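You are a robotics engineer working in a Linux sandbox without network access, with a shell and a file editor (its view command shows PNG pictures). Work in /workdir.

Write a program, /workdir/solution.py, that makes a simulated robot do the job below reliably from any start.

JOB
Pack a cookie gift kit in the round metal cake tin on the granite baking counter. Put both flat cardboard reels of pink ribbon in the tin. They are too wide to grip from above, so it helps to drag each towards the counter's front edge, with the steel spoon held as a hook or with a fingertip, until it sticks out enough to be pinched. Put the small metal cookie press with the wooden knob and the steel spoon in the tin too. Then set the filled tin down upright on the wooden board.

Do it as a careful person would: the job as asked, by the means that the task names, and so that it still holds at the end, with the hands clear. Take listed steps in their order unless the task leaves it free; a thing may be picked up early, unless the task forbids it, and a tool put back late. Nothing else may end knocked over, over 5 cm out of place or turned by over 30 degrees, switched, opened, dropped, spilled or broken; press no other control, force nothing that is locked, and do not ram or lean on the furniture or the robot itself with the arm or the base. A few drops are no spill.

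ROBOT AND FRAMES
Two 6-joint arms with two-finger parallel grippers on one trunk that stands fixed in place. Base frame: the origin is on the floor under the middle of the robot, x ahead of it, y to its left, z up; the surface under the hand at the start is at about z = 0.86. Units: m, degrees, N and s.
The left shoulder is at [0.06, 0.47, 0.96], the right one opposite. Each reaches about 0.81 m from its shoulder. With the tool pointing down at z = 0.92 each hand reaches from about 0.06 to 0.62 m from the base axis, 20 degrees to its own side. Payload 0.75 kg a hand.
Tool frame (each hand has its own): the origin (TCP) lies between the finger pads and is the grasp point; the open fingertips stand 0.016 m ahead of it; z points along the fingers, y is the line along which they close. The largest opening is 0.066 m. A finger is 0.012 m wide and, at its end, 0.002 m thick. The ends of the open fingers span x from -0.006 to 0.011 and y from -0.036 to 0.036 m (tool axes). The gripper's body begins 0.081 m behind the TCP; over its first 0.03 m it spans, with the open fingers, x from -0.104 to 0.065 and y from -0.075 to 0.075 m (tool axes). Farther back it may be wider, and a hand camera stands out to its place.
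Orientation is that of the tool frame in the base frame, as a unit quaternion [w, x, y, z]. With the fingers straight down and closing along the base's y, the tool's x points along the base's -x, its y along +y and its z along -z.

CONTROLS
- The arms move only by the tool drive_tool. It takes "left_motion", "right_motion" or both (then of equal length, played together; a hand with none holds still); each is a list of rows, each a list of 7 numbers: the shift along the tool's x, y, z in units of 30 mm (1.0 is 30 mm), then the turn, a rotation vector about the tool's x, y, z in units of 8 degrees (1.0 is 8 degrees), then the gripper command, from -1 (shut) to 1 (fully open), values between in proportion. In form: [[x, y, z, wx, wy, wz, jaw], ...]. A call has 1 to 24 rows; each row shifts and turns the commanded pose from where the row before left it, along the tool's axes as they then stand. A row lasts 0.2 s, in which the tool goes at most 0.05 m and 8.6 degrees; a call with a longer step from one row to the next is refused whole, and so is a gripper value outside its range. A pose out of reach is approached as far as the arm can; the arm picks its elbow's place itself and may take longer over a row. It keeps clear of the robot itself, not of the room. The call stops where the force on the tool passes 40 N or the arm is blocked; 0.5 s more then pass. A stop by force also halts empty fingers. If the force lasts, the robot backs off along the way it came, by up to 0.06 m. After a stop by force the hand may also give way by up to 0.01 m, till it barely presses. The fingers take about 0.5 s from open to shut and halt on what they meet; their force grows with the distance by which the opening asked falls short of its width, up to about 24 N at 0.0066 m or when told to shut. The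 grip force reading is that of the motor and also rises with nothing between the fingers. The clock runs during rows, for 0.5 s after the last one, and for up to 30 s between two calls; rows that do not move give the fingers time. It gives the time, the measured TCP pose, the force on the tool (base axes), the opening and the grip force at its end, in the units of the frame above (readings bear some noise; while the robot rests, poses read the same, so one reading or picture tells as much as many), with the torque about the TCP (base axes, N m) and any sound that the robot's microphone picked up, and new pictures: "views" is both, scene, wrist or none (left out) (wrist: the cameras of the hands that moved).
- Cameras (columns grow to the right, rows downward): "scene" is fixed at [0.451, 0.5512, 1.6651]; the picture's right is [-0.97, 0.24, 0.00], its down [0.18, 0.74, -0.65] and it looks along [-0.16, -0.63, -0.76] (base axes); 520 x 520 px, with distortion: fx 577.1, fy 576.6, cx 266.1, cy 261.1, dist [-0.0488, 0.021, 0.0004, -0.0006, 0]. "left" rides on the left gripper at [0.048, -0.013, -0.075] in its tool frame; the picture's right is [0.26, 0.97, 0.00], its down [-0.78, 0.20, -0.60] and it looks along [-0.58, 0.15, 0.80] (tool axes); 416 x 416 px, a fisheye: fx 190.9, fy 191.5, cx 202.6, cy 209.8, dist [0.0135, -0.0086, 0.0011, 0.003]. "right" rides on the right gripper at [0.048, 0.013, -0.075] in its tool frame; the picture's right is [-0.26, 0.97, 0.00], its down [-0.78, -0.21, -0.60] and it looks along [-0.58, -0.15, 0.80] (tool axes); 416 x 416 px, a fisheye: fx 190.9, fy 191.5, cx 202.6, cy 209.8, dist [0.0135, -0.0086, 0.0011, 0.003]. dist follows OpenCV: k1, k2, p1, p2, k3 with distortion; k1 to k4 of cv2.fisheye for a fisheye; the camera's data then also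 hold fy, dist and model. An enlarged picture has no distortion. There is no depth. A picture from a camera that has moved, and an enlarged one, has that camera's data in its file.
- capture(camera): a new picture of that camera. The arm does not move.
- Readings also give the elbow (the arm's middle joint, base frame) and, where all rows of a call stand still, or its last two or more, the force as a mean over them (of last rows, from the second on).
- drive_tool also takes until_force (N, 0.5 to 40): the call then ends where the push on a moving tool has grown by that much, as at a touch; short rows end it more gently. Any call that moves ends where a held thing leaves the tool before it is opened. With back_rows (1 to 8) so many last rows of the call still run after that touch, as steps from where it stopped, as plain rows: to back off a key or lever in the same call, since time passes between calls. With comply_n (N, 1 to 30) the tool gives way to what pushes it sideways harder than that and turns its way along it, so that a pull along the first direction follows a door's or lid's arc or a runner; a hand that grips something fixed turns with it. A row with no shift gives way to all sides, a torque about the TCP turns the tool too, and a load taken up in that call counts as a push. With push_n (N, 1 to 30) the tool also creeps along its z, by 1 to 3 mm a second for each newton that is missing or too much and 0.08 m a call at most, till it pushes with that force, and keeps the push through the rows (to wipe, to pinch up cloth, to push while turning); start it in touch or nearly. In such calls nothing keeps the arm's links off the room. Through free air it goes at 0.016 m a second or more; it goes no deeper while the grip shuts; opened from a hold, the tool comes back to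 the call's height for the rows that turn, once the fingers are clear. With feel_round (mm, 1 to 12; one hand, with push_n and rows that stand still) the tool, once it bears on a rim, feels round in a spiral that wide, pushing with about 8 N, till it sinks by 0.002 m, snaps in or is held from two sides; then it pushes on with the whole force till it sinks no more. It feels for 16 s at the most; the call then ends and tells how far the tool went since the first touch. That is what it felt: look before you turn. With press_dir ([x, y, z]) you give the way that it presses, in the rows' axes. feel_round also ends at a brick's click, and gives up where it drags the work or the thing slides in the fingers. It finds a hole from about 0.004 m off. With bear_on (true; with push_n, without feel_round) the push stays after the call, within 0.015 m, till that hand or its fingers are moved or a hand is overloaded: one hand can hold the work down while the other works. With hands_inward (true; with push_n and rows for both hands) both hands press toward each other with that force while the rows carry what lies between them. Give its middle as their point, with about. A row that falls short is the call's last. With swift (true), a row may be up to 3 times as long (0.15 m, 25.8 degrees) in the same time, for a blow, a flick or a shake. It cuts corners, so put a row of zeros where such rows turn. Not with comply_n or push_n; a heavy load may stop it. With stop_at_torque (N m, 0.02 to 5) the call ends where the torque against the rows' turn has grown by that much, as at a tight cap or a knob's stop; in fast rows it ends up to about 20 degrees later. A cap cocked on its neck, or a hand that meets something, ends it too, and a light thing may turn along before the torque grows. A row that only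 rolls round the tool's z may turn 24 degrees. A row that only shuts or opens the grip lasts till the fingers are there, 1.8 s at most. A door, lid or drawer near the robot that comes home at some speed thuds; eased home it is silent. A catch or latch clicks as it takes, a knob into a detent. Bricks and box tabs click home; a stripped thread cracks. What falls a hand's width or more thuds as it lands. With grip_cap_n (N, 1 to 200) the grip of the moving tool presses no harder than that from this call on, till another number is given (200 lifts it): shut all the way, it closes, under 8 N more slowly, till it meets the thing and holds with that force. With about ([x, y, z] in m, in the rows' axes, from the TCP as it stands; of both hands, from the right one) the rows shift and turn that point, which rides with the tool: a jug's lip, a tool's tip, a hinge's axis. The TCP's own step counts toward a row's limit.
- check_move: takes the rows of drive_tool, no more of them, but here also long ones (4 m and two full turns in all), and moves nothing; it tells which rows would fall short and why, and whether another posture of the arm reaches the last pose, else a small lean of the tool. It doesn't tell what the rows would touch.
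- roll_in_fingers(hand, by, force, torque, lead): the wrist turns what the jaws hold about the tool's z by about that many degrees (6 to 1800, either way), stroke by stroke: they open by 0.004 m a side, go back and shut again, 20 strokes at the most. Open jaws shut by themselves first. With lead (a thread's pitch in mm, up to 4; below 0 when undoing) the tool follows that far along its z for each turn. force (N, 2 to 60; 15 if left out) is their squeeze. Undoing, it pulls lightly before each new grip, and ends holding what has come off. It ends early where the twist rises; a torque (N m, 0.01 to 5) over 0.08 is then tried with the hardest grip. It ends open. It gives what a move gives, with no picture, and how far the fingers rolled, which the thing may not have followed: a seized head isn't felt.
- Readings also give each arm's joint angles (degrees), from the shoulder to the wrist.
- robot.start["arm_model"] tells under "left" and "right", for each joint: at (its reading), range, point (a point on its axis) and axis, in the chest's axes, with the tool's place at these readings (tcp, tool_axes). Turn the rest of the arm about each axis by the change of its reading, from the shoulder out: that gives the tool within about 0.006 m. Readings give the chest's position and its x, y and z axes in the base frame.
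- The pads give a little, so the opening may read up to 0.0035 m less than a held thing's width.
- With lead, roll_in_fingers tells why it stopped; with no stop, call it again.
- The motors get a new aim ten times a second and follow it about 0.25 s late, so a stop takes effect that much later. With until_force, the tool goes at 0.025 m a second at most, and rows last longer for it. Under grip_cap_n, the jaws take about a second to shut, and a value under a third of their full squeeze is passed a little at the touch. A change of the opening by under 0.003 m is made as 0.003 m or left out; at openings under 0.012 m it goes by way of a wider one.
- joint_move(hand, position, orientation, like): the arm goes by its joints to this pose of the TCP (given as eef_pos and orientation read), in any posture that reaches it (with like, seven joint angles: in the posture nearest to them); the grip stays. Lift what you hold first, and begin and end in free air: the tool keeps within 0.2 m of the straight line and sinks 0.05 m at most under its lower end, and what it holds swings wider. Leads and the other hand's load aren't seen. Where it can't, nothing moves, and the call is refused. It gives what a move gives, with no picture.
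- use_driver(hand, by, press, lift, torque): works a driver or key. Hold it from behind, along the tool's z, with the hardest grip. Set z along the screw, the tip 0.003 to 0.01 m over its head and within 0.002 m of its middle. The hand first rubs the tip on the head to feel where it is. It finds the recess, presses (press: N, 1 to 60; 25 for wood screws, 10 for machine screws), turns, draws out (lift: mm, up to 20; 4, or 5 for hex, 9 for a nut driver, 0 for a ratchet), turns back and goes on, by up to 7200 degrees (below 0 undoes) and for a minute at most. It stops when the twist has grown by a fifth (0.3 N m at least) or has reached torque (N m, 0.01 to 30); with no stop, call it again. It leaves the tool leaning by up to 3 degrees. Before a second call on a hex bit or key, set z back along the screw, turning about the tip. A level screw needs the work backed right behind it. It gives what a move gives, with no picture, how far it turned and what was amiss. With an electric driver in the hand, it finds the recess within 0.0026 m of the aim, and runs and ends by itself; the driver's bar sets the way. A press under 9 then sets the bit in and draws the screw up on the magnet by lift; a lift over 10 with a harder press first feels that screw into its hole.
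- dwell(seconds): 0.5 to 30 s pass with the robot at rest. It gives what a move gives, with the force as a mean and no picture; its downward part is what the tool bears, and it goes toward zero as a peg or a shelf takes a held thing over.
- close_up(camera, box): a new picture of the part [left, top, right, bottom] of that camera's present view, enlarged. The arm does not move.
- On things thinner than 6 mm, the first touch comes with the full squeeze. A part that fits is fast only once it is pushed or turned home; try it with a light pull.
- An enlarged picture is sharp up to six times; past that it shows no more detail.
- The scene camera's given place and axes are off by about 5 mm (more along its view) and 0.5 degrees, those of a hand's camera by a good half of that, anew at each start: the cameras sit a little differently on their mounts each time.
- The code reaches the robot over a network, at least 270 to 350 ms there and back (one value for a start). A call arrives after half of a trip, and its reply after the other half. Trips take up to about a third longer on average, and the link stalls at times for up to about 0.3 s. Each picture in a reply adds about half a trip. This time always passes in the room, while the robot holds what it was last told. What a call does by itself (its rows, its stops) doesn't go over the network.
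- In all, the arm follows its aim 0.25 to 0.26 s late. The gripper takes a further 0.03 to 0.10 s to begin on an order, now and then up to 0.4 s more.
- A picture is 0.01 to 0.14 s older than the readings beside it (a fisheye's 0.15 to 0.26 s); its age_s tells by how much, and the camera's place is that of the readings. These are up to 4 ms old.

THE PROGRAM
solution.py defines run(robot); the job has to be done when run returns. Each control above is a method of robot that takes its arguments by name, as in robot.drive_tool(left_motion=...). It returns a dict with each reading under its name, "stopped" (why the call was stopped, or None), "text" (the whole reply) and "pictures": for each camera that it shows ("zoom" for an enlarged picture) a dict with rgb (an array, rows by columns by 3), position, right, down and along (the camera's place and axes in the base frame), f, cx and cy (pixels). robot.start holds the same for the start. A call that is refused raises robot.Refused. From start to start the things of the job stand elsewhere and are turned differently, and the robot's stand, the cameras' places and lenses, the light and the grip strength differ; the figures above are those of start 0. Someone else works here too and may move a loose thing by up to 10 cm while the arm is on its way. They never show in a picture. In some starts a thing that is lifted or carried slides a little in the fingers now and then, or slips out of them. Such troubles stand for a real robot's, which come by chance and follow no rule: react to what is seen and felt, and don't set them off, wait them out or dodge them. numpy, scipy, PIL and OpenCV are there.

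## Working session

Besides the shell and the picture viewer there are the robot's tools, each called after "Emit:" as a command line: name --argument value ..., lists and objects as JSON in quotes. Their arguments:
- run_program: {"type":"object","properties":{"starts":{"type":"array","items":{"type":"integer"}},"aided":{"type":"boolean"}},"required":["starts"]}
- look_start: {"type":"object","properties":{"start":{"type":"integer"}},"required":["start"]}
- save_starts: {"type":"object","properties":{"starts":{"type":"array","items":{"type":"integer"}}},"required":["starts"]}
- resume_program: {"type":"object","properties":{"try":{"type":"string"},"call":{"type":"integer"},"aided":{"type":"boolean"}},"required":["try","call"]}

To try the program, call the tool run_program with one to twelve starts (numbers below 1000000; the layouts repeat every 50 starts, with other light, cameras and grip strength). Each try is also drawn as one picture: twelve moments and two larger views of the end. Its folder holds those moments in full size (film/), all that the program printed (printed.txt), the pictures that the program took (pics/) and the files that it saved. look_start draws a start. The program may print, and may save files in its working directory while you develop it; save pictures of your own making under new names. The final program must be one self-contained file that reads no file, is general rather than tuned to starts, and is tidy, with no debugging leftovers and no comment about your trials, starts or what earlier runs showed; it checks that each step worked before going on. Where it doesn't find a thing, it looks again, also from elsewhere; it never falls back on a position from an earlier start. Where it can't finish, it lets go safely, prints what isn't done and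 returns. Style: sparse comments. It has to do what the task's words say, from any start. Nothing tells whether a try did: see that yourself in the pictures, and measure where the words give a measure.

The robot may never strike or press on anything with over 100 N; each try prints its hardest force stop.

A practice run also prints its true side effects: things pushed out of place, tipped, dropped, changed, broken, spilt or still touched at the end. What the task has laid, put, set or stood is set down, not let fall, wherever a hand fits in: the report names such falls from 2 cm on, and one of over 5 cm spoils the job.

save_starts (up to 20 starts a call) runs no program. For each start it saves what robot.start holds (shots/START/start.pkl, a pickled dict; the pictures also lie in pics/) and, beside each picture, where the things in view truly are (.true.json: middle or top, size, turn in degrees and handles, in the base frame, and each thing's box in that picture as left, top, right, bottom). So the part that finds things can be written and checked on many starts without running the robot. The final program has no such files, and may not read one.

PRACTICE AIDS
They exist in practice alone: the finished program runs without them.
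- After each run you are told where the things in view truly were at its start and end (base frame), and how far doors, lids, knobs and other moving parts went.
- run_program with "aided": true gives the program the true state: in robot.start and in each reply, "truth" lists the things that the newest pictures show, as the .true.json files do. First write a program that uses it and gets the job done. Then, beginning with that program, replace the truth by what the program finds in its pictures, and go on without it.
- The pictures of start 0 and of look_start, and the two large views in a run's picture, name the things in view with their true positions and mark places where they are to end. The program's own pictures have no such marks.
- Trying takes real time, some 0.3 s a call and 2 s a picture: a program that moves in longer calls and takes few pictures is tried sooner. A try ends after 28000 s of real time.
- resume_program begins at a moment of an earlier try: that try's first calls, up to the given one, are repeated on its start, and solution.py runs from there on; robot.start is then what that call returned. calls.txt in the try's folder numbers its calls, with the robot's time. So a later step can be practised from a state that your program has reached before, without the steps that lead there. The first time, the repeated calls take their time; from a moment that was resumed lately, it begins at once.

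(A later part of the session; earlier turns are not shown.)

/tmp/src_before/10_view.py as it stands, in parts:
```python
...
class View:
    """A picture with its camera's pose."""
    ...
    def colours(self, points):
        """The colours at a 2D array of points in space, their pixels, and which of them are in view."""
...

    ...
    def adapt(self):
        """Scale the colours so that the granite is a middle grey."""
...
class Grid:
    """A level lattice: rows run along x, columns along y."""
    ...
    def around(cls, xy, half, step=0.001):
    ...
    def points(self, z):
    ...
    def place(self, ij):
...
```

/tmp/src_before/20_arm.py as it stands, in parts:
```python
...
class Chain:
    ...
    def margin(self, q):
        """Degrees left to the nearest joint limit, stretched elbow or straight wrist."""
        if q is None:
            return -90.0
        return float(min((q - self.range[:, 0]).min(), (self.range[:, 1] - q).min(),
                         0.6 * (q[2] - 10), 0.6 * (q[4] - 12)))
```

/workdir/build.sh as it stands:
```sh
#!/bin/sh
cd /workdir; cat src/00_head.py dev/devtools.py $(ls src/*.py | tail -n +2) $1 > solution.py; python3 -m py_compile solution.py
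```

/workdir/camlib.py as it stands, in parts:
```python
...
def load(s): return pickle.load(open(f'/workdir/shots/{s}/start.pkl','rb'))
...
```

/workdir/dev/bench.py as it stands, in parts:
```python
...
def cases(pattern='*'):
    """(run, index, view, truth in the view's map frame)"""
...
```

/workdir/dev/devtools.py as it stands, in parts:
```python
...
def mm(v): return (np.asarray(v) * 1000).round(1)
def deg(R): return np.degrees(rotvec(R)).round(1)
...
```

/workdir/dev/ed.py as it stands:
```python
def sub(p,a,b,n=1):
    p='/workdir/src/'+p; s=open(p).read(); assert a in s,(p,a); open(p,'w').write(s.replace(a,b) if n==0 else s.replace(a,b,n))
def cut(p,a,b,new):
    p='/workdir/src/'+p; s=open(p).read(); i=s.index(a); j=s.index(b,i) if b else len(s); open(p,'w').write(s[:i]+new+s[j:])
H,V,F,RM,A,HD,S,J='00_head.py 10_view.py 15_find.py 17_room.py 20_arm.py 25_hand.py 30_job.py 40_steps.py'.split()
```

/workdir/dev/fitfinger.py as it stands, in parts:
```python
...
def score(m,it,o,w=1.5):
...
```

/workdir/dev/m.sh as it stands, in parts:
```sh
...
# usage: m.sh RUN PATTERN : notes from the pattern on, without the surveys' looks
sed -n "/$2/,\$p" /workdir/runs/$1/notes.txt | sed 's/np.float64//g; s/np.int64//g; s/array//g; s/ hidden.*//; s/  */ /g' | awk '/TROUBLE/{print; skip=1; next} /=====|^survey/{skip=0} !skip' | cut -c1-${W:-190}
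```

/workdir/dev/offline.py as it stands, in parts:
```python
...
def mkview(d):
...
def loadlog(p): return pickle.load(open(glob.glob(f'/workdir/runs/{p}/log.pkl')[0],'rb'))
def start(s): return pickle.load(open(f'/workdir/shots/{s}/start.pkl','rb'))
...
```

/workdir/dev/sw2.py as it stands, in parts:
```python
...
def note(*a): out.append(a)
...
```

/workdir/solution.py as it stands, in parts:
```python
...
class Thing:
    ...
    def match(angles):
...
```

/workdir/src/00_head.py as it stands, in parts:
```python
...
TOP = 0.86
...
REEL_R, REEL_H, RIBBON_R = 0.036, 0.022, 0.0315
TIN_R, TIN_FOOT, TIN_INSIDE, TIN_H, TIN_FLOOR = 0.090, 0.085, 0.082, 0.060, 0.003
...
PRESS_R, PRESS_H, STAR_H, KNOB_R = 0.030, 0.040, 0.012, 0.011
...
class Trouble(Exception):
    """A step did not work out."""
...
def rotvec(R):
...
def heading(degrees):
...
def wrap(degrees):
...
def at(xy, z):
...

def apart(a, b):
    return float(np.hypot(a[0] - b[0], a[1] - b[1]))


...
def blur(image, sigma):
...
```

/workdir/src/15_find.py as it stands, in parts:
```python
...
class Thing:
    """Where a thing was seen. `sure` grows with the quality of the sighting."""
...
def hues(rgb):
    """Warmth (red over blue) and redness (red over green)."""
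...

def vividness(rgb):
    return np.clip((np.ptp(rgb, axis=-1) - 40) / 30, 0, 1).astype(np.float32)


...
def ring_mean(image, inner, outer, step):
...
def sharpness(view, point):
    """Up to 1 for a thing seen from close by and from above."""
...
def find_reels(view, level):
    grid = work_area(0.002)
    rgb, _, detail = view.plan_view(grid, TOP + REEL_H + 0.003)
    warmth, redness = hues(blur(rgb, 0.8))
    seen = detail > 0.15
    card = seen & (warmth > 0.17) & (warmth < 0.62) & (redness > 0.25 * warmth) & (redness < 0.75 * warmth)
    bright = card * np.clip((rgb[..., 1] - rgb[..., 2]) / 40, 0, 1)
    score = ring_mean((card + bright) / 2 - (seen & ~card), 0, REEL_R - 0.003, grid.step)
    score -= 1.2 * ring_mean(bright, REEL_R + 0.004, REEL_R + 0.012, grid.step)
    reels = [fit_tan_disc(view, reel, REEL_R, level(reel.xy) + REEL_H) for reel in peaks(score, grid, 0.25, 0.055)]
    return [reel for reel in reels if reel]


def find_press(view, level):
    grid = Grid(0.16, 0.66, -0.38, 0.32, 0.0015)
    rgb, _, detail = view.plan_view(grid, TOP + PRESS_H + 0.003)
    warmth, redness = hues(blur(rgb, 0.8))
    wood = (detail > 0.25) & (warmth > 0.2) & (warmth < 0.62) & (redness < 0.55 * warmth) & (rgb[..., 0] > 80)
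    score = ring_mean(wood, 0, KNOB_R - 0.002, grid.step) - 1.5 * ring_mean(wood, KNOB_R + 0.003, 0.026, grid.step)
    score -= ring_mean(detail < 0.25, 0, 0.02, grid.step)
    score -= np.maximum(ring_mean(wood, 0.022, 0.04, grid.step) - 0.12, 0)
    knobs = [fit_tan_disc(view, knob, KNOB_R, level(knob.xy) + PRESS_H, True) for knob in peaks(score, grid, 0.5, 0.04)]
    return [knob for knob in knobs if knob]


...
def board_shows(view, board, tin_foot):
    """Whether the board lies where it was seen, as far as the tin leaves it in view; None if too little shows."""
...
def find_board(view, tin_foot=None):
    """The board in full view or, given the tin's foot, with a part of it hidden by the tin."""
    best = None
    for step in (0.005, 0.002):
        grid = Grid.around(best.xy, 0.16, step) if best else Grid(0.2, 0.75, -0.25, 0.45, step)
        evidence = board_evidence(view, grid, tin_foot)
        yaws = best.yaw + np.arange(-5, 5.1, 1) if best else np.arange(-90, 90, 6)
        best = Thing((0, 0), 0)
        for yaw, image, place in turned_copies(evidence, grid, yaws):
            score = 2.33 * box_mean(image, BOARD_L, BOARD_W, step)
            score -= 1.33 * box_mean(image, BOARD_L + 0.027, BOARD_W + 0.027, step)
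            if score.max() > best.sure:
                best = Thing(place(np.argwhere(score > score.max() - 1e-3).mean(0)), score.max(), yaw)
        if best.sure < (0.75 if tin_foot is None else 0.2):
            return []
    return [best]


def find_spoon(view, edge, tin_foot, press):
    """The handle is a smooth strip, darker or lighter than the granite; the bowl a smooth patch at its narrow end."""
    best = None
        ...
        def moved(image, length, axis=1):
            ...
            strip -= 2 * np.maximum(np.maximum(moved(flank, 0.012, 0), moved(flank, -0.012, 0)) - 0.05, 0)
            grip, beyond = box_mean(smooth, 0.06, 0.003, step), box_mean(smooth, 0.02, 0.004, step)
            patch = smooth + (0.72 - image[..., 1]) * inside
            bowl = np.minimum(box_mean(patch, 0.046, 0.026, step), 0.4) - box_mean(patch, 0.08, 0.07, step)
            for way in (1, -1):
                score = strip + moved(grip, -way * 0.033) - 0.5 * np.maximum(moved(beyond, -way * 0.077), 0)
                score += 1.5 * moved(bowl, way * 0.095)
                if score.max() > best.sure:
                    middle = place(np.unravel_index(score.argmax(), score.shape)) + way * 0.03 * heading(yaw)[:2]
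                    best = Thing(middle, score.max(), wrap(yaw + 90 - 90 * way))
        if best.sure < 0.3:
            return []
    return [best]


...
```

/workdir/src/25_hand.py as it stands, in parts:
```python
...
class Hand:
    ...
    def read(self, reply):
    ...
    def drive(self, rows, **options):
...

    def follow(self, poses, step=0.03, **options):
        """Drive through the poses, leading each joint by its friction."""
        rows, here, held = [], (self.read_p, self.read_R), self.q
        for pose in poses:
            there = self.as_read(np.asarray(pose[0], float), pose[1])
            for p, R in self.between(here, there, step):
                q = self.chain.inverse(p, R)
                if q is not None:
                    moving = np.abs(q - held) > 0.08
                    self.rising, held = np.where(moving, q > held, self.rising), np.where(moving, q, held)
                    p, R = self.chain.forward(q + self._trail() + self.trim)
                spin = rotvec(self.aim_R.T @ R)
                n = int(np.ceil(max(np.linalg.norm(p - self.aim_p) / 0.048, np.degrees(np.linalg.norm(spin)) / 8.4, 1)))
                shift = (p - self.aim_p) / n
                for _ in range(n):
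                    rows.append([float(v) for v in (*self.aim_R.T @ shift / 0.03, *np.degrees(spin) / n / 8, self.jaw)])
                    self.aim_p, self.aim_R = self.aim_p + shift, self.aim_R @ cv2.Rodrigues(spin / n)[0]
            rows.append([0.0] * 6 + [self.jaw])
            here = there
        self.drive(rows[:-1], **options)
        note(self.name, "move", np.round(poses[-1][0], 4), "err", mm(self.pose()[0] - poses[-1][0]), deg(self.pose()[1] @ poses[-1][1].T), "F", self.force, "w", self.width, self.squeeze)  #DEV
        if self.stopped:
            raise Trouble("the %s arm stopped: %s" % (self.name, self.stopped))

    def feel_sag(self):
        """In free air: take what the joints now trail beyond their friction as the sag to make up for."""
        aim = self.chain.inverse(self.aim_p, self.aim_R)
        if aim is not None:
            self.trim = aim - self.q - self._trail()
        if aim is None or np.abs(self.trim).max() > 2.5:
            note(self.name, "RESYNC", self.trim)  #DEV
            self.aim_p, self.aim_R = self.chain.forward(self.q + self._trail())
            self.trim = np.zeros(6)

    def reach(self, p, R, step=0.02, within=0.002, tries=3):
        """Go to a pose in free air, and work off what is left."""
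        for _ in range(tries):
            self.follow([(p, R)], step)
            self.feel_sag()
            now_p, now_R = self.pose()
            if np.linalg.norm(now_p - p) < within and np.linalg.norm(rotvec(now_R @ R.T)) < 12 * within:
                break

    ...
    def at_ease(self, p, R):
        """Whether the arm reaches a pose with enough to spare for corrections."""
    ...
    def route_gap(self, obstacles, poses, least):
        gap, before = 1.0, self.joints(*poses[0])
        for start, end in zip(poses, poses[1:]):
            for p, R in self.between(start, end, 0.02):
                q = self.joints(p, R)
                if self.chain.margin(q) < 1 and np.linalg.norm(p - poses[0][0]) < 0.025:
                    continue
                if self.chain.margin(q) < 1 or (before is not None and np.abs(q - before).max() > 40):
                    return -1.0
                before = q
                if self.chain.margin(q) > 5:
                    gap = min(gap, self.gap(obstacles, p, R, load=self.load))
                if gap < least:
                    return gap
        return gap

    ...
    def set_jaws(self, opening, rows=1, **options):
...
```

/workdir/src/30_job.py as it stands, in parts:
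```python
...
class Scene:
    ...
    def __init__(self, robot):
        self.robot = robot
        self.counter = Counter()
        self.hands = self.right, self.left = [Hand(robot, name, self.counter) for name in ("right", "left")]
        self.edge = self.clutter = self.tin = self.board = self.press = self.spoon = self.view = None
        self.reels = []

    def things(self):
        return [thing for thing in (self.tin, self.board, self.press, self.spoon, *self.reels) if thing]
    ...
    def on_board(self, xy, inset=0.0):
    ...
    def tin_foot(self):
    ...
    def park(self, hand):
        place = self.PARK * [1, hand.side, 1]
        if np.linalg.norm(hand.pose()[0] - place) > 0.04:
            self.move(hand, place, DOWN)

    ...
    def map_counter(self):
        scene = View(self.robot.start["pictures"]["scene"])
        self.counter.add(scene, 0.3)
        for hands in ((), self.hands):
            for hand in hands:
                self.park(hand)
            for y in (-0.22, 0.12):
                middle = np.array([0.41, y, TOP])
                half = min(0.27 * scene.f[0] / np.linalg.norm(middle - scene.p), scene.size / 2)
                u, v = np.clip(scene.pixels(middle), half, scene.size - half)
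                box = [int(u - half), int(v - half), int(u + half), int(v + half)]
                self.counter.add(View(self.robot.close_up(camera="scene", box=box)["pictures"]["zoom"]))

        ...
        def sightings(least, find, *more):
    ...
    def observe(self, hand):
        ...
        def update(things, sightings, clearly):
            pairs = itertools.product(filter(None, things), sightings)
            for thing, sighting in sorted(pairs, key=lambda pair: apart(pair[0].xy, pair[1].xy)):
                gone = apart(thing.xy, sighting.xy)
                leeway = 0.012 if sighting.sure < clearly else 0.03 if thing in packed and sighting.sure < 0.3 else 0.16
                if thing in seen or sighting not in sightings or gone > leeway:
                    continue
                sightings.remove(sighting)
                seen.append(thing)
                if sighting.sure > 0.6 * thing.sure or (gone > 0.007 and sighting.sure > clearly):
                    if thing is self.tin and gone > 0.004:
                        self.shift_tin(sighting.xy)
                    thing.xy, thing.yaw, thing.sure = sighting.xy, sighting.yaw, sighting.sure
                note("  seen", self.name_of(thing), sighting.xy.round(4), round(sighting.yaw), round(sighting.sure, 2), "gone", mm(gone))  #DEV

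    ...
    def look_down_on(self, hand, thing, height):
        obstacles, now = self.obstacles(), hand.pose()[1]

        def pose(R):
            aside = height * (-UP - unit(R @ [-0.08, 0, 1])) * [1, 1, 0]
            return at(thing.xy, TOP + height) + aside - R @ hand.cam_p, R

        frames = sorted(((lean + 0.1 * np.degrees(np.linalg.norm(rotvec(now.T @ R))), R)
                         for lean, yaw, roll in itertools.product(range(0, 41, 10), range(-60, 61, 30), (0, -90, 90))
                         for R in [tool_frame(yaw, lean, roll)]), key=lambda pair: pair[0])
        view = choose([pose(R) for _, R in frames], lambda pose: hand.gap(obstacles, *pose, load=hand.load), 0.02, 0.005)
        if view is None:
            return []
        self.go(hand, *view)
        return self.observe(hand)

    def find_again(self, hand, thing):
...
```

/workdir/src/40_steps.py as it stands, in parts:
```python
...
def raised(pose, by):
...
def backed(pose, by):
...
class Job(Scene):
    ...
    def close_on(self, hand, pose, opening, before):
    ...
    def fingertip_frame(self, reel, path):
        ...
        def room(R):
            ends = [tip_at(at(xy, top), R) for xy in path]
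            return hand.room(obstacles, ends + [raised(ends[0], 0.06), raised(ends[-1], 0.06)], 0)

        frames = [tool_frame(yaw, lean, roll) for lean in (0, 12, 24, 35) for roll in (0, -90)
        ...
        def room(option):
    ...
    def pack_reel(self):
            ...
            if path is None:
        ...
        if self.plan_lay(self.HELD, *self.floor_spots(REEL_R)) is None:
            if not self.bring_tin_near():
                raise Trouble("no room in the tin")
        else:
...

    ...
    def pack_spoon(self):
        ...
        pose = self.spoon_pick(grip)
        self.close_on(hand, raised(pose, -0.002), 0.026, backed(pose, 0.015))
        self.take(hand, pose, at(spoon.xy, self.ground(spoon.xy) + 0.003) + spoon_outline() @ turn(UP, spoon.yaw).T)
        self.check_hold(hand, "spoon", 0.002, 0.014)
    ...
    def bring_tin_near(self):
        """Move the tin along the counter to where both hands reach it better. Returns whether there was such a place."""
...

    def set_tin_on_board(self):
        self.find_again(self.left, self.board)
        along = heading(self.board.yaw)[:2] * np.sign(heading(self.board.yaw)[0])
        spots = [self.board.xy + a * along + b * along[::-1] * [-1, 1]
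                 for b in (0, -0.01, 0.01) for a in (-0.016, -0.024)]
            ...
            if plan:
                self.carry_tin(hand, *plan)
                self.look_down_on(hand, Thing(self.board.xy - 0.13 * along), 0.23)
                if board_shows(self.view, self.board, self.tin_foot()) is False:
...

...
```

View /workdir/pics/a.png

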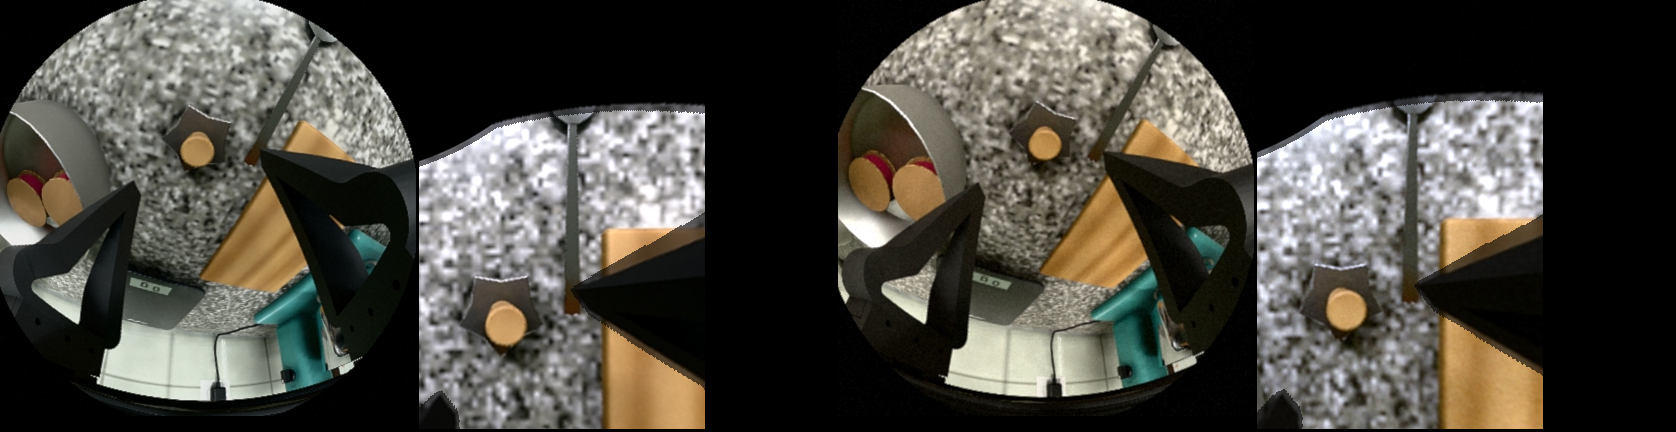

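```bash
cd /workdir && cat > /tmp/e3.py <<'EOF'
exec(open('/workdir/dev/ed.py').read())
sub(F,'''                    middle = place(np.unravel_index(score.argmax(), score.shape)) + way * 0.03 * heading(yaw)[:2]
                    best = Thing(middle, score.max(), wrap(yaw + 90 - 90 * way))
''','''                    ij = np.unravel_index(score.argmax(), score.shape)
                    best = Thing(place(ij) + way * 0.03 * heading(yaw)[:2], score.max(), wrap(yaw + 90 - 90 * way))
                    bowl_shows = moved(bowl, way * 0.095)[ij]
''')
sub(F,'''            return []
    return [best]


def find_spoon_in_tin''','''            return []
    best.bowl = bowl_shows  #DEV
    return [best]


def find_spoon_in_tin''')
EOF
python3 /tmp/e3.py; sed -i 's/round(wrap(f\[0\].yaw-sp\[.yaw.\]))))/round(wrap(f[0].yaw-sp["yaw"])),round(float(f[0].bowl),2)))/' dev/bs.py; cat >> dev/bs.py <<'EOF'
print('bowl of good',np.percentile([r[6] for r in rows if r not in bad and r[3]>1.3],[1,5,10,25,50,75,95]).round(2))
print([r for r in rows if r not in bad and r[3]>1.3 and r[6]<0.1])
EOF
time python3 dev/bs.py '01[23]*' | sed 's/np.float64//g'
```

```text
178 good sure [1.3  1.62 1.75 1.87 2.05]
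[('013_start9', 2, (1.0), 1.99, 13, -3, 0.33), ('013_start9', 46, (0.62), 1.64, 67, -178, 0.04), ('013_start9', 39, (0.5), 1.62, 70, -178, 0.04), ('013_start11', 29, (0.65), 1.6, 66, 178, -0.01), ('013_start9', 5, (0.54), 1.6, 70, -179, 0.02), ('013_start11', 30, (0.65), 1.59, 63, 177, -0.01), ('013_start12', 23, (0.65), 1.58, 63, 177, 0.0), ('013_start12', 24, (0.65), 1.57, 62, 176, -0.01), ('012_start5', 1, (0.69), 1.47, 56, 178, 0.01), ('013_start8', 5, (0.81), 1.47, 17, -3, 0.26), ('013_start8', 15, (0.81), 1.45, 16, -3, 0.27), ('012_start6', 24, (0.69), 1.41, 15, 3, 0.25), ('013_start7', 7, (0.77), 1.41, 35, 0, 0.03), ('012_start2', 26, (1.0), 1.4, 62, -180, -0.0), ('013_start7', 27, (0.77), 1.36, 32, 0, 0.01), ('012_start2', 20, (0.5), 1.35, 72, -178, -0.01)]
bowl of good [-0.01  0.02  0.09  0.16  0.21  0.26  0.34]
[('012_start4', 5, (0.65), 1.67, 7, -1, 0.02), ('012_start4', 22, (1.0), 1.36, 1, 2, 0.0), ('012_start5', 0, (1.0), 1.51, 5, 0, 0.08), ('012_start5', 20, (0.92), 1.47, 9, 0, -0.01), ('012_start6', 7, (0.73), 1.64, 3, -1, 0.03), ('013_start10', 12, (0.54), 1.32, 4, 0, -0.01), ('013_start11', 24, (0.65), 1.34, 5, -2, 0.02), ('013_start12', 20, (0.73), 1.34, 5, -3, 0.07), ('013_start12', 25, (0.65), 1.53, 1, -2, 0.01), ('013_start9', 26, (0.54), 1.53, 8, -4, 0.05), ('013_start9', 33, (1.0), 1.76, 6, 1, 0.07)]
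real	1m57.594s
user	2m48.233s
sys	0m6.259s
```

```bash
cd /workdir && python3 /tmp/br.py '013*' | sed 's/np.float64//g' ; cat > /tmp/e4.py <<'EOF'
exec(open('/workdir/dev/ed.py').read())
sub(F,'''    best.bowl = bowl_shows  #DEV
    return [best]
''','''    if bowl_shows < 0.06:
        best.sure = min(best.sure, 1.4)
    return [best]
''')
cut(F,'''    wood = (detail > 0.25) & (warmth > 0.2)''','    knobs = [fit','''    tan = (detail > 0.25) & (warmth > 0.2) & (warmth < 0.62) & (redness < 0.75 * warmth) & (rgb[..., 0] > 80)
    score = ring_mean(tan & (redness < 0.55 * warmth), 0, KNOB_R - 0.002, grid.step)
    score -= 1.5 * ring_mean(tan, KNOB_R + 0.003, 0.026, grid.step) + ring_mean(detail < 0.25, 0, 0.02, grid.step)
    score -= np.maximum(ring_mean(tan, 0.022, 0.04, grid.step) - 0.12, 0)
''')
EOF
python3 /tmp/e4.py; python3 /tmp/br.py '013*' | sed 's/np.float64//g' | tail -2
```

```text
reel 289 sure [0.   0.   0.15 0.25 0.6 ] missed [('01310', 38, 0.81, True), ('01310', 39, 0.71, True), ('01310', 41, 0.76, True), ('01310', 44, 0.76, True), ('01310', 46, 0.75, True), ('01310', 47, 0.85, True), ('01310', 50, 0.73, True), ('01310', 51, 0.71, True), ('01311', 44, 0.82, True), ('01311', 52, 0.82, True), ('01311', 64, 0.65, True), ('01311', 65, 0.47, True), ('01311', 66, 0.73, True), ('01311', 67, 0.86, True)]
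 false [('01311', 44, (0.23), [0.36, 0.08], 0.182), ('01311', 62, (0.21), [0.36, 0.08], 0.182), ('01310', 47, (0.19), [0.37, 0.13], 0.158), ('0138', 51, (0.19), [0.36, 0.08], 0.15), ('01310', 33, (0.16), [0.47, -0.07], 0.056), ('01311', 43, (0.16), [0.36, 0.08], 0.182), ('01311', 51, (0.16), [0.36, 0.08], 0.182), ('0138', 37, (0.15), [0.37, 0.06], 0.265), ('0139', 26, (0.15), [0.38, 0.11], 0.294), ('01311', 52, (0.14), [0.34, -0.07], 0.03)]
press 127 sure [0.1  0.13 0.15 0.22 0.43] missed []
 false [('01311', 68, (0.33), [0.35, -0.04], 0.061), ('0138', 47, (0.33), [0.43, -0.18], 0.034), ('01312', 32, (0.32), [0.42, -0.17], 0.033), ('01310', 43, (0.31), [0.42, -0.13], 0.043), ('01311', 69, (0.29), [0.41, 0.17], 0.059), ('01310', 38, (0.28), [0.47, -0.16], 0.036), ('01310', 47, (0.24), [0.35, 0.03], 0.065), ('01311', 70, (0.24), [0.43, 0.16], 0.052), ('01311', 67, (0.23), [0.36, -0.04], 0.061), ('01311', 70, (0.23), [0.53, 0.07], 0.123)]
press 127 sure [0.1  0.13 0.15 0.22 0.43] missed []
 false [('01310', 43, (0.34), [0.42, -0.14], 0.037), ('01311', 68, (0.33), [0.35, -0.04], 0.061), ('0138', 47, (0.33), [0.43, -0.18], 0.034), ('01312', 32, (0.32), [0.42, -0.17], 0.033), ('0139', 31, (0.32), [0.41, -0.19], 0.037), ('01311', 69, (0.29), [0.41, 0.17], 0.059), ('01310', 38, (0.28), [0.47, -0.16], 0.036), ('01310', 47, (0.24), [0.35, 0.03], 0.065), ('01311', 70, (0.24), [0.43, 0.16], 0.052), ('01311', 67, (0.23), [0.36, -0.04], 0.061)]
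```

```bash
cd /workdir && python3 - <<'EOF'
exec(open('/workdir/dev/state.py').read())
import re
L=loadlog('013_start7')
for k in (7,8): print([(t.xy,t.sure) for t in find_press(mkview(L[k]),lambda xy:TOP)])
for run in sorted(glob.glob('runs/01[23]_start*')):
    L=pickle.load(open(run+'/log.pkl','rb')); lines=open(run+'/notes.txt').read().split('\n'); step=''
    for i,l in enumerate(lines):
        if l.startswith(('=====','TROUBLE')): step=l[:28]
        m=re.match(r'(left|right) look (\d+)',l)
        if m:
            d=L[int(m.group(2))]
            if d['q'][2]<31: print(run[5:],d['hand'],d['pose'][0].round(2),d['q'][2],step,round(d['width'],3))
EOF
```

```text
[(array([ 0.26718636, -0.04384091]), np.float64(0.2163114921496339))]
[(array([ 0.27182381, -0.05914762]), np.float64(0.1541799301374112)), (array([ 0.29241111, -0.16124444]), np.float64(0.19764029405770706))]
012_start2 right [ 0.51 -0.11  1.02] 26.6 ===== both reels in the tin 0.066
012_start2 right [ 0.49 -0.12  1.01] 16.9 ===== both reels in the tin 0.066
012_start2 right [ 0.49 -0.13  0.98] 26.2 ===== the press in the tin 0.017
012_start2 right [ 0.47 -0.1   1.02] 22.6 ===== the press in the tin 0.066
012_start2 right [ 0.5  -0.14  1.01] 25.9 ===== the spoon in the tin 0.066
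012_start2 left [ 0.4  -0.07  0.99] 22.9 ===== the spoon in the tin 0.007
012_start2 left [0.49 0.13 1.01] 21.2 ===== the tin on the board 0.066
012_start4 right [0.27 0.09 0.95] 26.3 ===== the spoon in the tin 0.066
012_start4 right [0.26 0.12 0.91] 21.4 ===== the spoon in the tin 0.007
012_start4 left [0.46 0.12 1.01] 30.7 ===== the tin on the board 0.066
012_start4 left [0.33 0.   1.02] 26.3 ===== the tin on the board 0.066
012_start5 right [ 0.49 -0.09  1.02] 27.3 ===== both reels in the tin 0.066
012_start5 right [ 0.54 -0.15  1.02] 21.4 ===== the press in the tin 0.066
012_start5 left [ 0.35 -0.08  0.98] 25.8 ===== the press in the tin 0.018
012_start5 left [ 0.35 -0.08  0.98] 27.4 ===== the press in the tin 0.018
012_start5 left [ 0.3  -0.08  1.02] 23.0 ===== the press in the tin 0.066
012_start5 left [ 0.41 -0.07  0.99] 21.6 ===== the spoon in the tin 0.007
012_start5 left [ 0.37 -0.02  1.01] 27.1 ===== the spoon in the tin 0.066
012_start6 right [ 0.45 -0.04  1.02] 19.2 ===== both reels in the tin 0.066
012_start6 right [ 0.54 -0.09  0.96] 27.5 ===== the press in the tin 0.066
012_start6 right [ 0.48 -0.04  0.97] 30.3 ===== the press in the tin 0.066
012_start6 right [ 0.56 -0.04  0.97] 17.6 ===== the press in the tin 0.017
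012_start6 right [ 0.51 -0.05  1.04] 15.0 ===== the press in the tin 0.066
012_start6 left [ 0.39 -0.02  0.99] 22.4 ===== the spoon in the tin 0.006
013_start10 right [ 0.45 -0.1   1.02] 27.5 ===== both reels in the tin 0.022
013_start11 left [ 0.33 -0.1   0.99] 27.4 ===== the spoon in the tin 0.006
013_start11 left [ 0.33 -0.1   0.99] 27.4 ===== the spoon in the tin 0.006
013_start12 right [ 0.39 -0.04  1.02] 26.9 ===== the press in the tin 0.066
013_start12 left [ 0.32 -0.1   0.99] 19.9 ===== the spoon in the tin 0.006
013_start12 left [ 0.32 -0.1   0.99] 25.1 ===== the spoon in the tin 0.006
013_start8 right [0.24 0.08 0.95] 22.5 ===== the spoon in the tin 0.066
013_start8 right [ 0.49 -0.15  1.02] 30.1 ===== the spoon in the tin 0.066
013_start8 left [0.42 0.07 1.02] 29.5 ===== the tin on the board 0.066
013_start8 left [0.42 0.09 1.09] 17.6 ===== the tin on the board 0.066
013_start9 right [0.3  0.09 0.95] 29.5 ===== the spoon in the tin 0.066
013_start9 right [ 0.43 -0.05  1.  ] 25.7 ===== the spoon in the tin 0.008
013_start9 right [ 0.43 -0.02  1.03] 21.2 ===== the spoon in the tin 0.066
013_start9 left [0.44 0.02 1.01] 16.5 ===== the tin on the board 0.066
```

```bash
cd /workdir && cat > /tmp/e5.py <<'EOF'
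exec(open('/workdir/dev/ed.py').read())
cut(F,'''    tan = (detail > 0.25) & (warmth > 0.2)''','    knobs = [fit','''    tan = (detail > 0.25) & (warmth > 0.15) & (warmth < 0.62) & (redness < 0.75 * warmth) & (rgb[..., 0] > 80)
    score = ring_mean(tan & (warmth > 0.2) & (redness < 0.55 * warmth), 0, KNOB_R - 0.002, grid.step)
    score -= 1.5 * ring_mean(tan, KNOB_R + 0.003, 0.026, grid.step) + ring_mean(detail < 0.25, 0, 0.02, grid.step)
    score -= np.maximum(ring_mean(tan, 0.022, 0.04, grid.step) - 0.12, 0)
''')
EOF
python3 /tmp/e5.py; python3 - <<'EOF'
exec(open('/workdir/dev/state.py').read())
L=loadlog('013_start7')
for k in (7,8):
    v=mkview(L[k]); print([(t.xy,t.sure) for t in find_press(v,lambda xy:TOP)], v.balance)
    rgb=v.colours(Grid.around((0.2624,-0.0635),0.024,0.008).points(TOP+REEL_H))[0]; print(rgb.reshape(-1,3).mean(0)); w,r=hues(rgb); print(w.min(),w.max(),(r/w).min(),(r/w).max())
EOF
python3 /tmp/br.py '01*' | sed 's/np.float64//g' | tail -2
```

```text
[] [0.88474375 0.97662336 1.1742556 ]
[202.50809 166.1887  133.21278]
0.18711649 0.20709045 0.45924252 0.51525825
[] [0.7798987 0.8621767 1.0294428]
[189.90535  156.34137  124.819916]
0.18745354 0.21000867 0.45401806 0.48356667
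press 295 sure [0.1  0.13 0.16 0.23 0.42] missed [('0110', 55, 0.46, True), ('0124', 41, 0.79, True), ('0124', 46, 0.63, True)]
 false [('0122', 29, (0.34), [0.5, -0.13], 0.032), ('01310', 43, (0.34), [0.42, -0.14], 0.037), ('0124', 43, (0.33), [0.33, 0.03], 0.064), ('0138', 47, (0.33), [0.43, -0.18], 0.034), ('0126', 40, (0.32), [0.46, 0.02], 0.044), ('01312', 32, (0.32), [0.42, -0.17], 0.033), ('0139', 31, (0.32), [0.41, -0.19], 0.037), ('0110', 40, (0.3), [0.54, -0.21], 0.046), ('0113', 42, (0.29), [0.36, -0.02], 0.059), ('01311', 69, (0.29), [0.41, 0.17], 0.059)]
```

```bash
cd /workdir && python3 - <<'EOF'
exec(open('/workdir/dev/bench.py').read())
import collections
R=collections.defaultdict(list)
for run,k,v,T in cases('01*'):
    if not v.located: continue
    for name,rad,dz in (('reel',0.02,0.011),('press',0.005,0.02),('board',0.04,0.006)):
        for x in T.get(name,[]):
            if x['tilt']%172>5 or x['z']>0.885: continue
            if name=='board' and any(apart(t['xy'],x['xy'])<0.15 for t in T.get('tin',[])): continue
            if name=='reel' and any(apart(t['xy'],x['xy'])<0.09 for t in T.get('tin',[])): continue
            if sharpness(v,at(x['xy'],x['z']))<0.45: continue
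            rgb,_,seen=v.colours(Grid.around(x['xy'],rad,rad/4).points(x['z']+dz))
            if seen.mean()<1: continue
            w,r=hues(rgb); R[name].append((np.median(w),np.median(r/w),np.median(v.colours(Grid.around(x['xy'],rad,rad/4).points(x['z']+dz))[0][...,0]/v.balance[0]),run[4:],k))
for name,rows in R.items():
    a=np.array([r[:3] for r in rows]); print(name,len(a),np.percentile(a[:,0],[0,2,10,50,90,100]).round(3),np.percentile(a[:,1],[0,2,10,50,90,98,100]).round(2))
    print([(round(float(r[0]),3),round(float(r[2])),r[3],r[4]) for r in sorted(rows)[:8]])
R=collections.defaultdict(list)
for n in range(40):
    st=start(n)
    for cam in ('left','right'):
        v=View(st['pictures'][cam]); v.adapt()
        tj=json.load(open(glob.glob(f'shots/{n}/pics/*{cam}.true.json')[0]))
        for t in tj['things']:
            if 'reel' in t['name'] and 'box' in t:
                l,tp,r,b=t['box']; c=(v.rgb*v.balance)[int(tp):int(b),int(l):int(r)].reshape(-1,3)
                w,rd=hues(c); m=(w>0.08)&(rd<0.8*w)&(rd>0.2*w)&(c[:,0]>90)
                if m.mean()>0.4: R['reel'].append((round(float(np.median(w[m])),3),n,cam))
print(len(R['reel']),sorted(R['reel'])[:10],sorted(R['reel'])[-3:])
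EOF
```

```text
reel 196 [0.13  0.144 0.198 0.248 0.297 0.381] [0.33 0.35 0.39 0.43 0.46 0.51 0.56]
[(0.13, 255, 'start7', 16), (0.141, 248, 'start7', 2), (0.142, 254, 'start7', 30), (0.143, 253, 'start7', 23), (0.144, 241, 'start7', 37), (0.173, 245, 'start7', 9), (0.177, 255, 'start7', 19), (0.186, 243, 'start7', 5)]
press 242 [0.117 0.207 0.246 0.305 0.352 0.562] [0.23 0.3  0.33 0.36 0.4  0.43 0.47]
[(0.117, 227, 'start12', 40), (0.123, 233, 'start12', 58), (0.144, 249, 'start12', 48), (0.188, 245, 'start4', 41), (0.205, 254, 'start11', 62), (0.208, 220, 'start4', 33), (0.209, 220, 'start4', 39), (0.218, 230, 'start11', 52)]
board 47 [0.24  0.263 0.282 0.315 0.342 0.353] [0.34 0.35 0.35 0.37 0.39 0.41 0.42]
[(0.24, 233, 'start5', 38), (0.265, 194, 'start2', 42), (0.272, 228, 'start6', 37), (0.277, 254, 'start7', 36), (0.281, 244, 'start7', 15), (0.283, 252, 'start7', 22), (0.284, 243, 'start7', 1), (0.285, 214, 'start11', 65)]
132 [(0.108, 7, 'left'), (0.115, 25, 'left'), (0.16, 7, 'right'), (0.16, 34, 'right'), (0.16, 34, 'right'), (0.17, 7, 'right'), (0.174, 30, 'left'), (0.177, 21, 'right'), (0.187, 34, 'left'), (0.189, 4, 'right')] [(0.262, 0, 'right'), (0.266, 15, 'right'), (0.266, 18, 'right')]<stdin>:28: RuntimeWarning: Mean of empty slice.
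numpy/_core/_methods.py:144: RuntimeWarning: invalid value encountered in scalar divide
  ret = ret.dtype.type(ret / rcount)
```

```bash
cd /workdir && python3 /tmp/br.py '01*' | sed 's/np.float64//g' | head -2 | cut -c1-600; cat > /tmp/e6.py <<'EOF'
exec(open('/workdir/dev/ed.py').read())
sub(F,'''def vividness''','''def is_card(rgb):
    """Tan, which the cameras wash out where it is bright."""
    warmth, redness = hues(rgb)
    least = np.interp(rgb[..., 0], (130, 180), (0.17, 0.10))
    return (warmth > least) & (warmth < 0.62) & (redness > 0.2 * warmth) & (redness < 0.75 * warmth)


def vividness''')
sub(F,'''    warmth, redness = hues(blur(rgb, 0.8))
    seen = detail > 0.15
    card = seen & (warmth > 0.17) & (warmth < 0.62) & (redness > 0.25 * warmth) & (redness < 0.75 * warmth)
''','''    seen = detail > 0.15
    card = seen & is_card(blur(rgb, 0.8))
''')
cut(F,'''    warmth, redness = hues(blur(rgb, 0.8))
    tan = (detail > 0.25)''','''    score -= 1.5 * ring''','''    rgb = blur(rgb, 0.8)
    warmth, redness = hues(rgb)
    tan = (detail > 0.25) & is_card(rgb) & (rgb[..., 0] > 80)
    score = ring_mean(tan & (warmth > 0.18) & (redness < 0.55 * warmth), 0, KNOB_R - 0.002, grid.step)
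''')
EOF
python3 /tmp/e6.py;  python3 /tmp/br.py '01*' | sed 's/np.float64//g' | cut -c1-600; python3 - <<'EOF'
exec(open('/workdir/dev/state.py').read())
L=loadlog('013_start7')
for k in (2,16,23,30,37,7,8):
    v=mkview(L[k]); print([(t.xy.round(3),round(t.sure,2)) for t in find_reels(v,lambda xy:TOP)],[(t.xy.round(3),round(t.sure,2)) for t in find_press(v,lambda xy:TOP)])
EOF
```

```text
reel 727 sure [0.   0.   0.17 0.26 0.58] missed [('0102', 41, 0.47, True), ('0102', 42, 0.46, True), ('0110', 41, 0.73, True), ('0110', 43, 0.74, True), ('0110', 44, 0.99, True), ('0110', 48, 0.71, True), ('0110', 50, 0.77, True), ('0111', 42, 0.6, True), ('0111', 44, 0.61, True), ('0111', 45, 0.8, True), ('0111', 49, 0.74, True), ('0113', 32, 0.74, True), ('0113', 35, 0.68, True), ('0113', 39, 0.75, True)]
 false [('01311', 44, (0.23), [0.36, 0.08], 0.182), ('01311', 62, (0.21), [0.36, 0.08], 0.182), ('0110', 51, (0.2), [0.41, 0.12], 0.162), ('0113', 42, (0.2), [0.36, 0.08], 0.157), ('0122', 40, (0.19), [0.43, -0.1], 0.063), ('0124', 42, (0.19), [0.36, 0.12], 0.156), ('0125', 35, (0.19), [0.42, 0.13], 0.198), ('0125', 42, (0.19), [0.26, 0.15], 0.22), ('01310', 47, (0.19), [0.37, 0.13], 0.158), ('0138', 51, (0.19), [0.36, 0.08], 0.15)]
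reel 727 sure [0.   0.   0.17 0.26 0.58] missed [('0102', 41, 0.47, True), ('0102', 42, 0.46, True), ('0110', 41, 0.73, True), ('0110', 43, 0.74, True), ('0110', 44, 0.99, True), ('0110', 48, 0.71, True), ('0110', 50, 0.77, True), ('0111', 42, 0.6, True), ('0111', 44, 0.61, True), ('0111', 45, 0.8, True), ('0111', 49, 0.74, True), ('0113', 32, 0.74, True), ('0113', 35, 0.68, True), ('0113', 39, 0.75, True)]
 false [('01310', 48, (0.25), [0.37, 0.13], 0.147), ('0124', 43, (0.24), [0.36, 0.12], 0.157), ('01311', 44, (0.24), [0.36, 0.08], 0.182), ('01311', 52, (0.23), [0.36, 0.08], 0.182), ('0138', 52, (0.23), [0.36, 0.08], 0.157), ('01311', 62, (0.22), [0.36, 0.08], 0.181), ('0110', 51, (0.2), [0.41, 0.12], 0.162), ('0113', 42, (0.2), [0.36, 0.08], 0.157), ('0122', 40, (0.19), [0.43, -0.1], 0.063), ('0124', 42, (0.19), [0.36, 0.12], 0.155)]
press 295 sure [0.1  0.13 0.16 0.23 0.42] missed [('0110', 55, 0.46, True), ('0124', 46, 0.63, True)]
 false [('0122', 29, (0.34), [0.5, -0.13], 0.032), ('01310', 43, (0.34), [0.42, -0.14], 0.037), ('01312', 32, (0.34), [0.42, -0.17], 0.035), ('0138', 47, (0.34), [0.43, -0.18], 0.034), ('0124', 43, (0.33), [0.33, 0.03], 0.063), ('01311', 68, (0.33), [0.35, -0.04], 0.061), ('0126', 40, (0.32), [0.46, 0.02], 0.044), ('0110', 40, (0.3), [0.54, -0.21], 0.046), ('0113', 42, (0.29), [0.36, -0.02], 0.059), ('01311', 69, (0.29), [0.41, 0.17], 0.059)]
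[(array([ 0.264, -0.061]), np.float64(0.17)), (array([ 0.283, -0.176]), np.float64(0.09))] [(array([0.398, 0.03 ]), np.float64(0.14))]
[(array([ 0.264, -0.061]), np.float64(0.17))] [(array([0.398, 0.03 ]), np.float64(0.14))]
[(array([ 0.264, -0.061]), np.float64(0.16))] [(array([0.398, 0.03 ]), np.float64(0.14))]
[(array([ 0.264, -0.061]), np.float64(0.16))] [(array([0.397, 0.03 ]), np.float64(0.13))]
[(array([ 0.264, -0.062]), np.float64(0.16))] [(array([0.397, 0.03 ]), np.float64(0.14))]
[(array([ 0.262, -0.064]), np.float64(0.61)), (array([ 0.281, -0.177]), np.float64(0.23))] []
[(array([ 0.281, -0.177]), np.float64(0.61)), (array([ 0.262, -0.064]), np.float64(0.34))] []
```

```bash
cd /workdir && cat > /tmp/e7.py <<'EOF'
exec(open('/workdir/dev/ed.py').read())
sub(A,'''        """Degrees left to the nearest joint limit, stretched elbow or straight wrist."""''','''        """Degrees left to the nearest joint limit, stretched or folded elbow, or straight wrist."""''')
sub(A,'''0.6 * (q[2] - 10), 0.6 * (q[4] - 12)))''','''0.65 * (q[2] - 12), 2 * (166 - q[2]), 0.6 * (q[4] - 12)))''')
sub(HD,'''    def follow(self, poses, step=0.03, **options):
        """Drive through the poses, leading each joint by its friction."""
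''','''    def rows_through(self, poses, step):
        """Rows that lead each joint by its friction."""
''')
cut(HD,'''        self.drive(rows[:-1], **options)''','''    def feel_sag''','''        return rows[:-1]

    def follow(self, poses, step=0.03, **options):
        """Drive through the poses. On a long reach friction alone can pass for a push: then go on more slowly."""
        for _ in range(3):
            corners = [self.pose()[0]] + [p for p, _ in poses]
            self.drive(self.rows_through(poses, step), **options)
            p, R = self.pose()
            note(self.name, "move", np.round(poses[-1][0], 4), "err", mm(p - poses[-1][0]), deg(R @ poses[-1][1].T), "F", self.force, "w", self.width, self.squeeze)  #DEV
            if not self.stopped:
                return
            detours = [distance(a, p) + distance(p, b) - distance(a, b) for a, b in zip(corners, corners[1:])]
            poses, step = poses[int(np.argmin(detours)):], step / 2
            if len(poses) == 1 and distance(p, poses[0][0]) < 0.008 and degrees_between(R, poses[0][1]) < 4:
                return
            if options or self.q[2] > 70 or "force" not in self.stopped:
                break
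        raise Trouble("the %s arm stopped: %s" % (self.name, self.stopped))

    def touch_down(self, p, R):
        """Lower the fingertips till they rest lightly on what is under them, at about this pose."""
        for height in p[2] + np.array([0.003, 0.0, -0.003]):
            self.follow([(at(p, height), R)], 0.006)
            reached = self.pose()[0][2]
            if reached > height + 0.0025:
                return self.follow([(at(p, reached - 0.0015), R)], 0.006)

''')
sub(HD,'''            if np.linalg.norm(now_p - p) < within and np.linalg.norm(rotvec(now_R @ R.T)) < 12 * within:''','''            if distance(now_p, p) < within and degrees_between(now_R, R) < 700 * within:''')
sub(HD,"np.linalg.norm(p - poses[0][0]) < 0.025","distance(p, poses[0][0]) < 0.025")
sub(H,'''def apart(a, b):
''','''def distance(a, b):
    return float(np.linalg.norm(np.subtract(a, b)))


def degrees_between(R0, R1):
    return float(np.degrees(np.linalg.norm(rotvec(R0.T @ R1))))


def apart(a, b):
    """The distance as seen from above."""
''')
sub(S,"np.linalg.norm(hand.pose()[0] - place) > 0.04","distance(hand.pose()[0], place) > 0.04")
sub(S,"np.degrees(np.linalg.norm(rotvec(now.T @ R)))","degrees_between(now, R)")
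sub(S,"np.linalg.norm(middle - scene.p)","distance(middle, scene.p)")
sub(S,"        self.reels = []\n\n    def things","        self.reels, self.leaps = [], []\n\n    def things")
cut(S,'''                leeway = 0.012''','''                sightings.remove''','''                leeway = 0.03 if thing in packed and sighting.sure < 0.3 else 0.125
                # Nothing is moved to the same place twice: that would be a look-alike.
                if sighting.sure < clearly or any(apart(sighting.xy, xy) < 0.015 for xy in self.leaps):
                    leeway = 0.012 if sighting.sure < clearly else 0.025
                if thing in seen or sighting not in sightings or gone > leeway:
                    continue
                if gone > 0.025:
                    self.leaps.append(sighting.xy)
''')
sub(J,'''            return hand.room(obstacles, ends + [raised(ends[0], 0.06), raised(ends[-1], 0.06)], 0)
''','''            over = [raised(ends[0], 0.06), raised(ends[-1], 0.06)]
            return hand.room(obstacles, ends + over, 0) if all(hand.at_ease(*pose) for pose in over) else -1
''')
sub(J,'''        self.close_on(hand, raised(pose, -0.002), 0.026, backed(pose, 0.015))
''','''        hand.set_jaws(0.026)
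        hand.reach(*backed(pose, 0.017))
        hand.touch_down(*pose)
        hand.set_jaws(0)
''')
cut(J,'''    def set_tin_on_board''','''        spots = [self.board.xy''','''    def board_axis(self):
        return heading(self.board.yaw)[:2] * np.sign(heading(self.board.yaw)[0])

    def see_board(self, hand):
        """Find the board again or, where the tin covers it, look at its near end."""
        if not self.on_board(self.tin.xy, -TIN_R):
            self.find_again(hand, self.board)
            return
        self.look_down_on(hand, Thing(self.board.xy - 0.13 * self.board_axis()), 0.23)
        if board_shows(self.view, self.board, self.tin_foot()) is False:
            raise Trouble("the board does not show under the tin")

    def set_tin_on_board(self):
        self.see_board(self.left)
        along = self.board_axis()
''')
cut(J,'''                self.look_down_on(hand, Thing(self.board.xy - 0.13 * along), 0.23)''','''        if not self.bring_tin_near():
            raise Trouble("the tin cannot''','''                self.see_board(hand)
                return
''')
EOF
python3 /tmp/e7.py && ./build.sh && sed -n '/def observe/,/def look_down_on/p' src/30_job.py
```

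```text
    def observe(self, hand):
        """Look, and bring up to date what is in view. Returns the things that were seen."""
        view = self.view = hand.look()
        seen, packed = [], self.contents()

        def update(things, sightings, clearly):
            pairs = itertools.product(filter(None, things), sightings)
            for thing, sighting in sorted(pairs, key=lambda pair: apart(pair[0].xy, pair[1].xy)):
                gone = apart(thing.xy, sighting.xy)
                leeway = 0.03 if thing in packed and sighting.sure < 0.3 else 0.125
                # Nothing is moved to the same place twice: that would be a look-alike.
                if sighting.sure < clearly or any(apart(sighting.xy, xy) < 0.015 for xy in self.leaps):
                    leeway = 0.012 if sighting.sure < clearly else 0.025
                if thing in seen or sighting not in sightings or gone > leeway:
                    continue
                if gone > 0.025:
                    self.leaps.append(sighting.xy)
                sightings.remove(sighting)
                seen.append(thing)
                if sighting.sure > 0.6 * thing.sure or (gone > 0.007 and sighting.sure > clearly):
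                    if thing is self.tin and gone > 0.004:
                        self.shift_tin(sighting.xy)
                    thing.xy, thing.yaw, thing.sure = sighting.xy, sighting.yaw, sighting.sure
                note("  seen", self.name_of(thing), sighting.xy.round(4), round(sighting.yaw), round(sighting.sure, 2), "gone", mm(gone))  #DEV

        update([self.board], [board for board in find_board(view) if board.sure > 1.25], 0)
        update([self.tin], find_tin(view, self.ground), 0.06)
        update(self.reels, self.plausible(find_reels(view, self.level)), 0.12)
        update([self.press], self.plausible(find_press(view, self.support)), 0.15)
        if self.spoon and not self.in_tin(self.spoon.xy):
            spoons = find_spoon(view, self.edge, self.tin_foot(), self.press)
            update([self.spoon], [spoon for spoon in spoons if spoon.sure > 1.3], 1.55)
        return seen

    def look_down_on(self, hand, thing, height):
```

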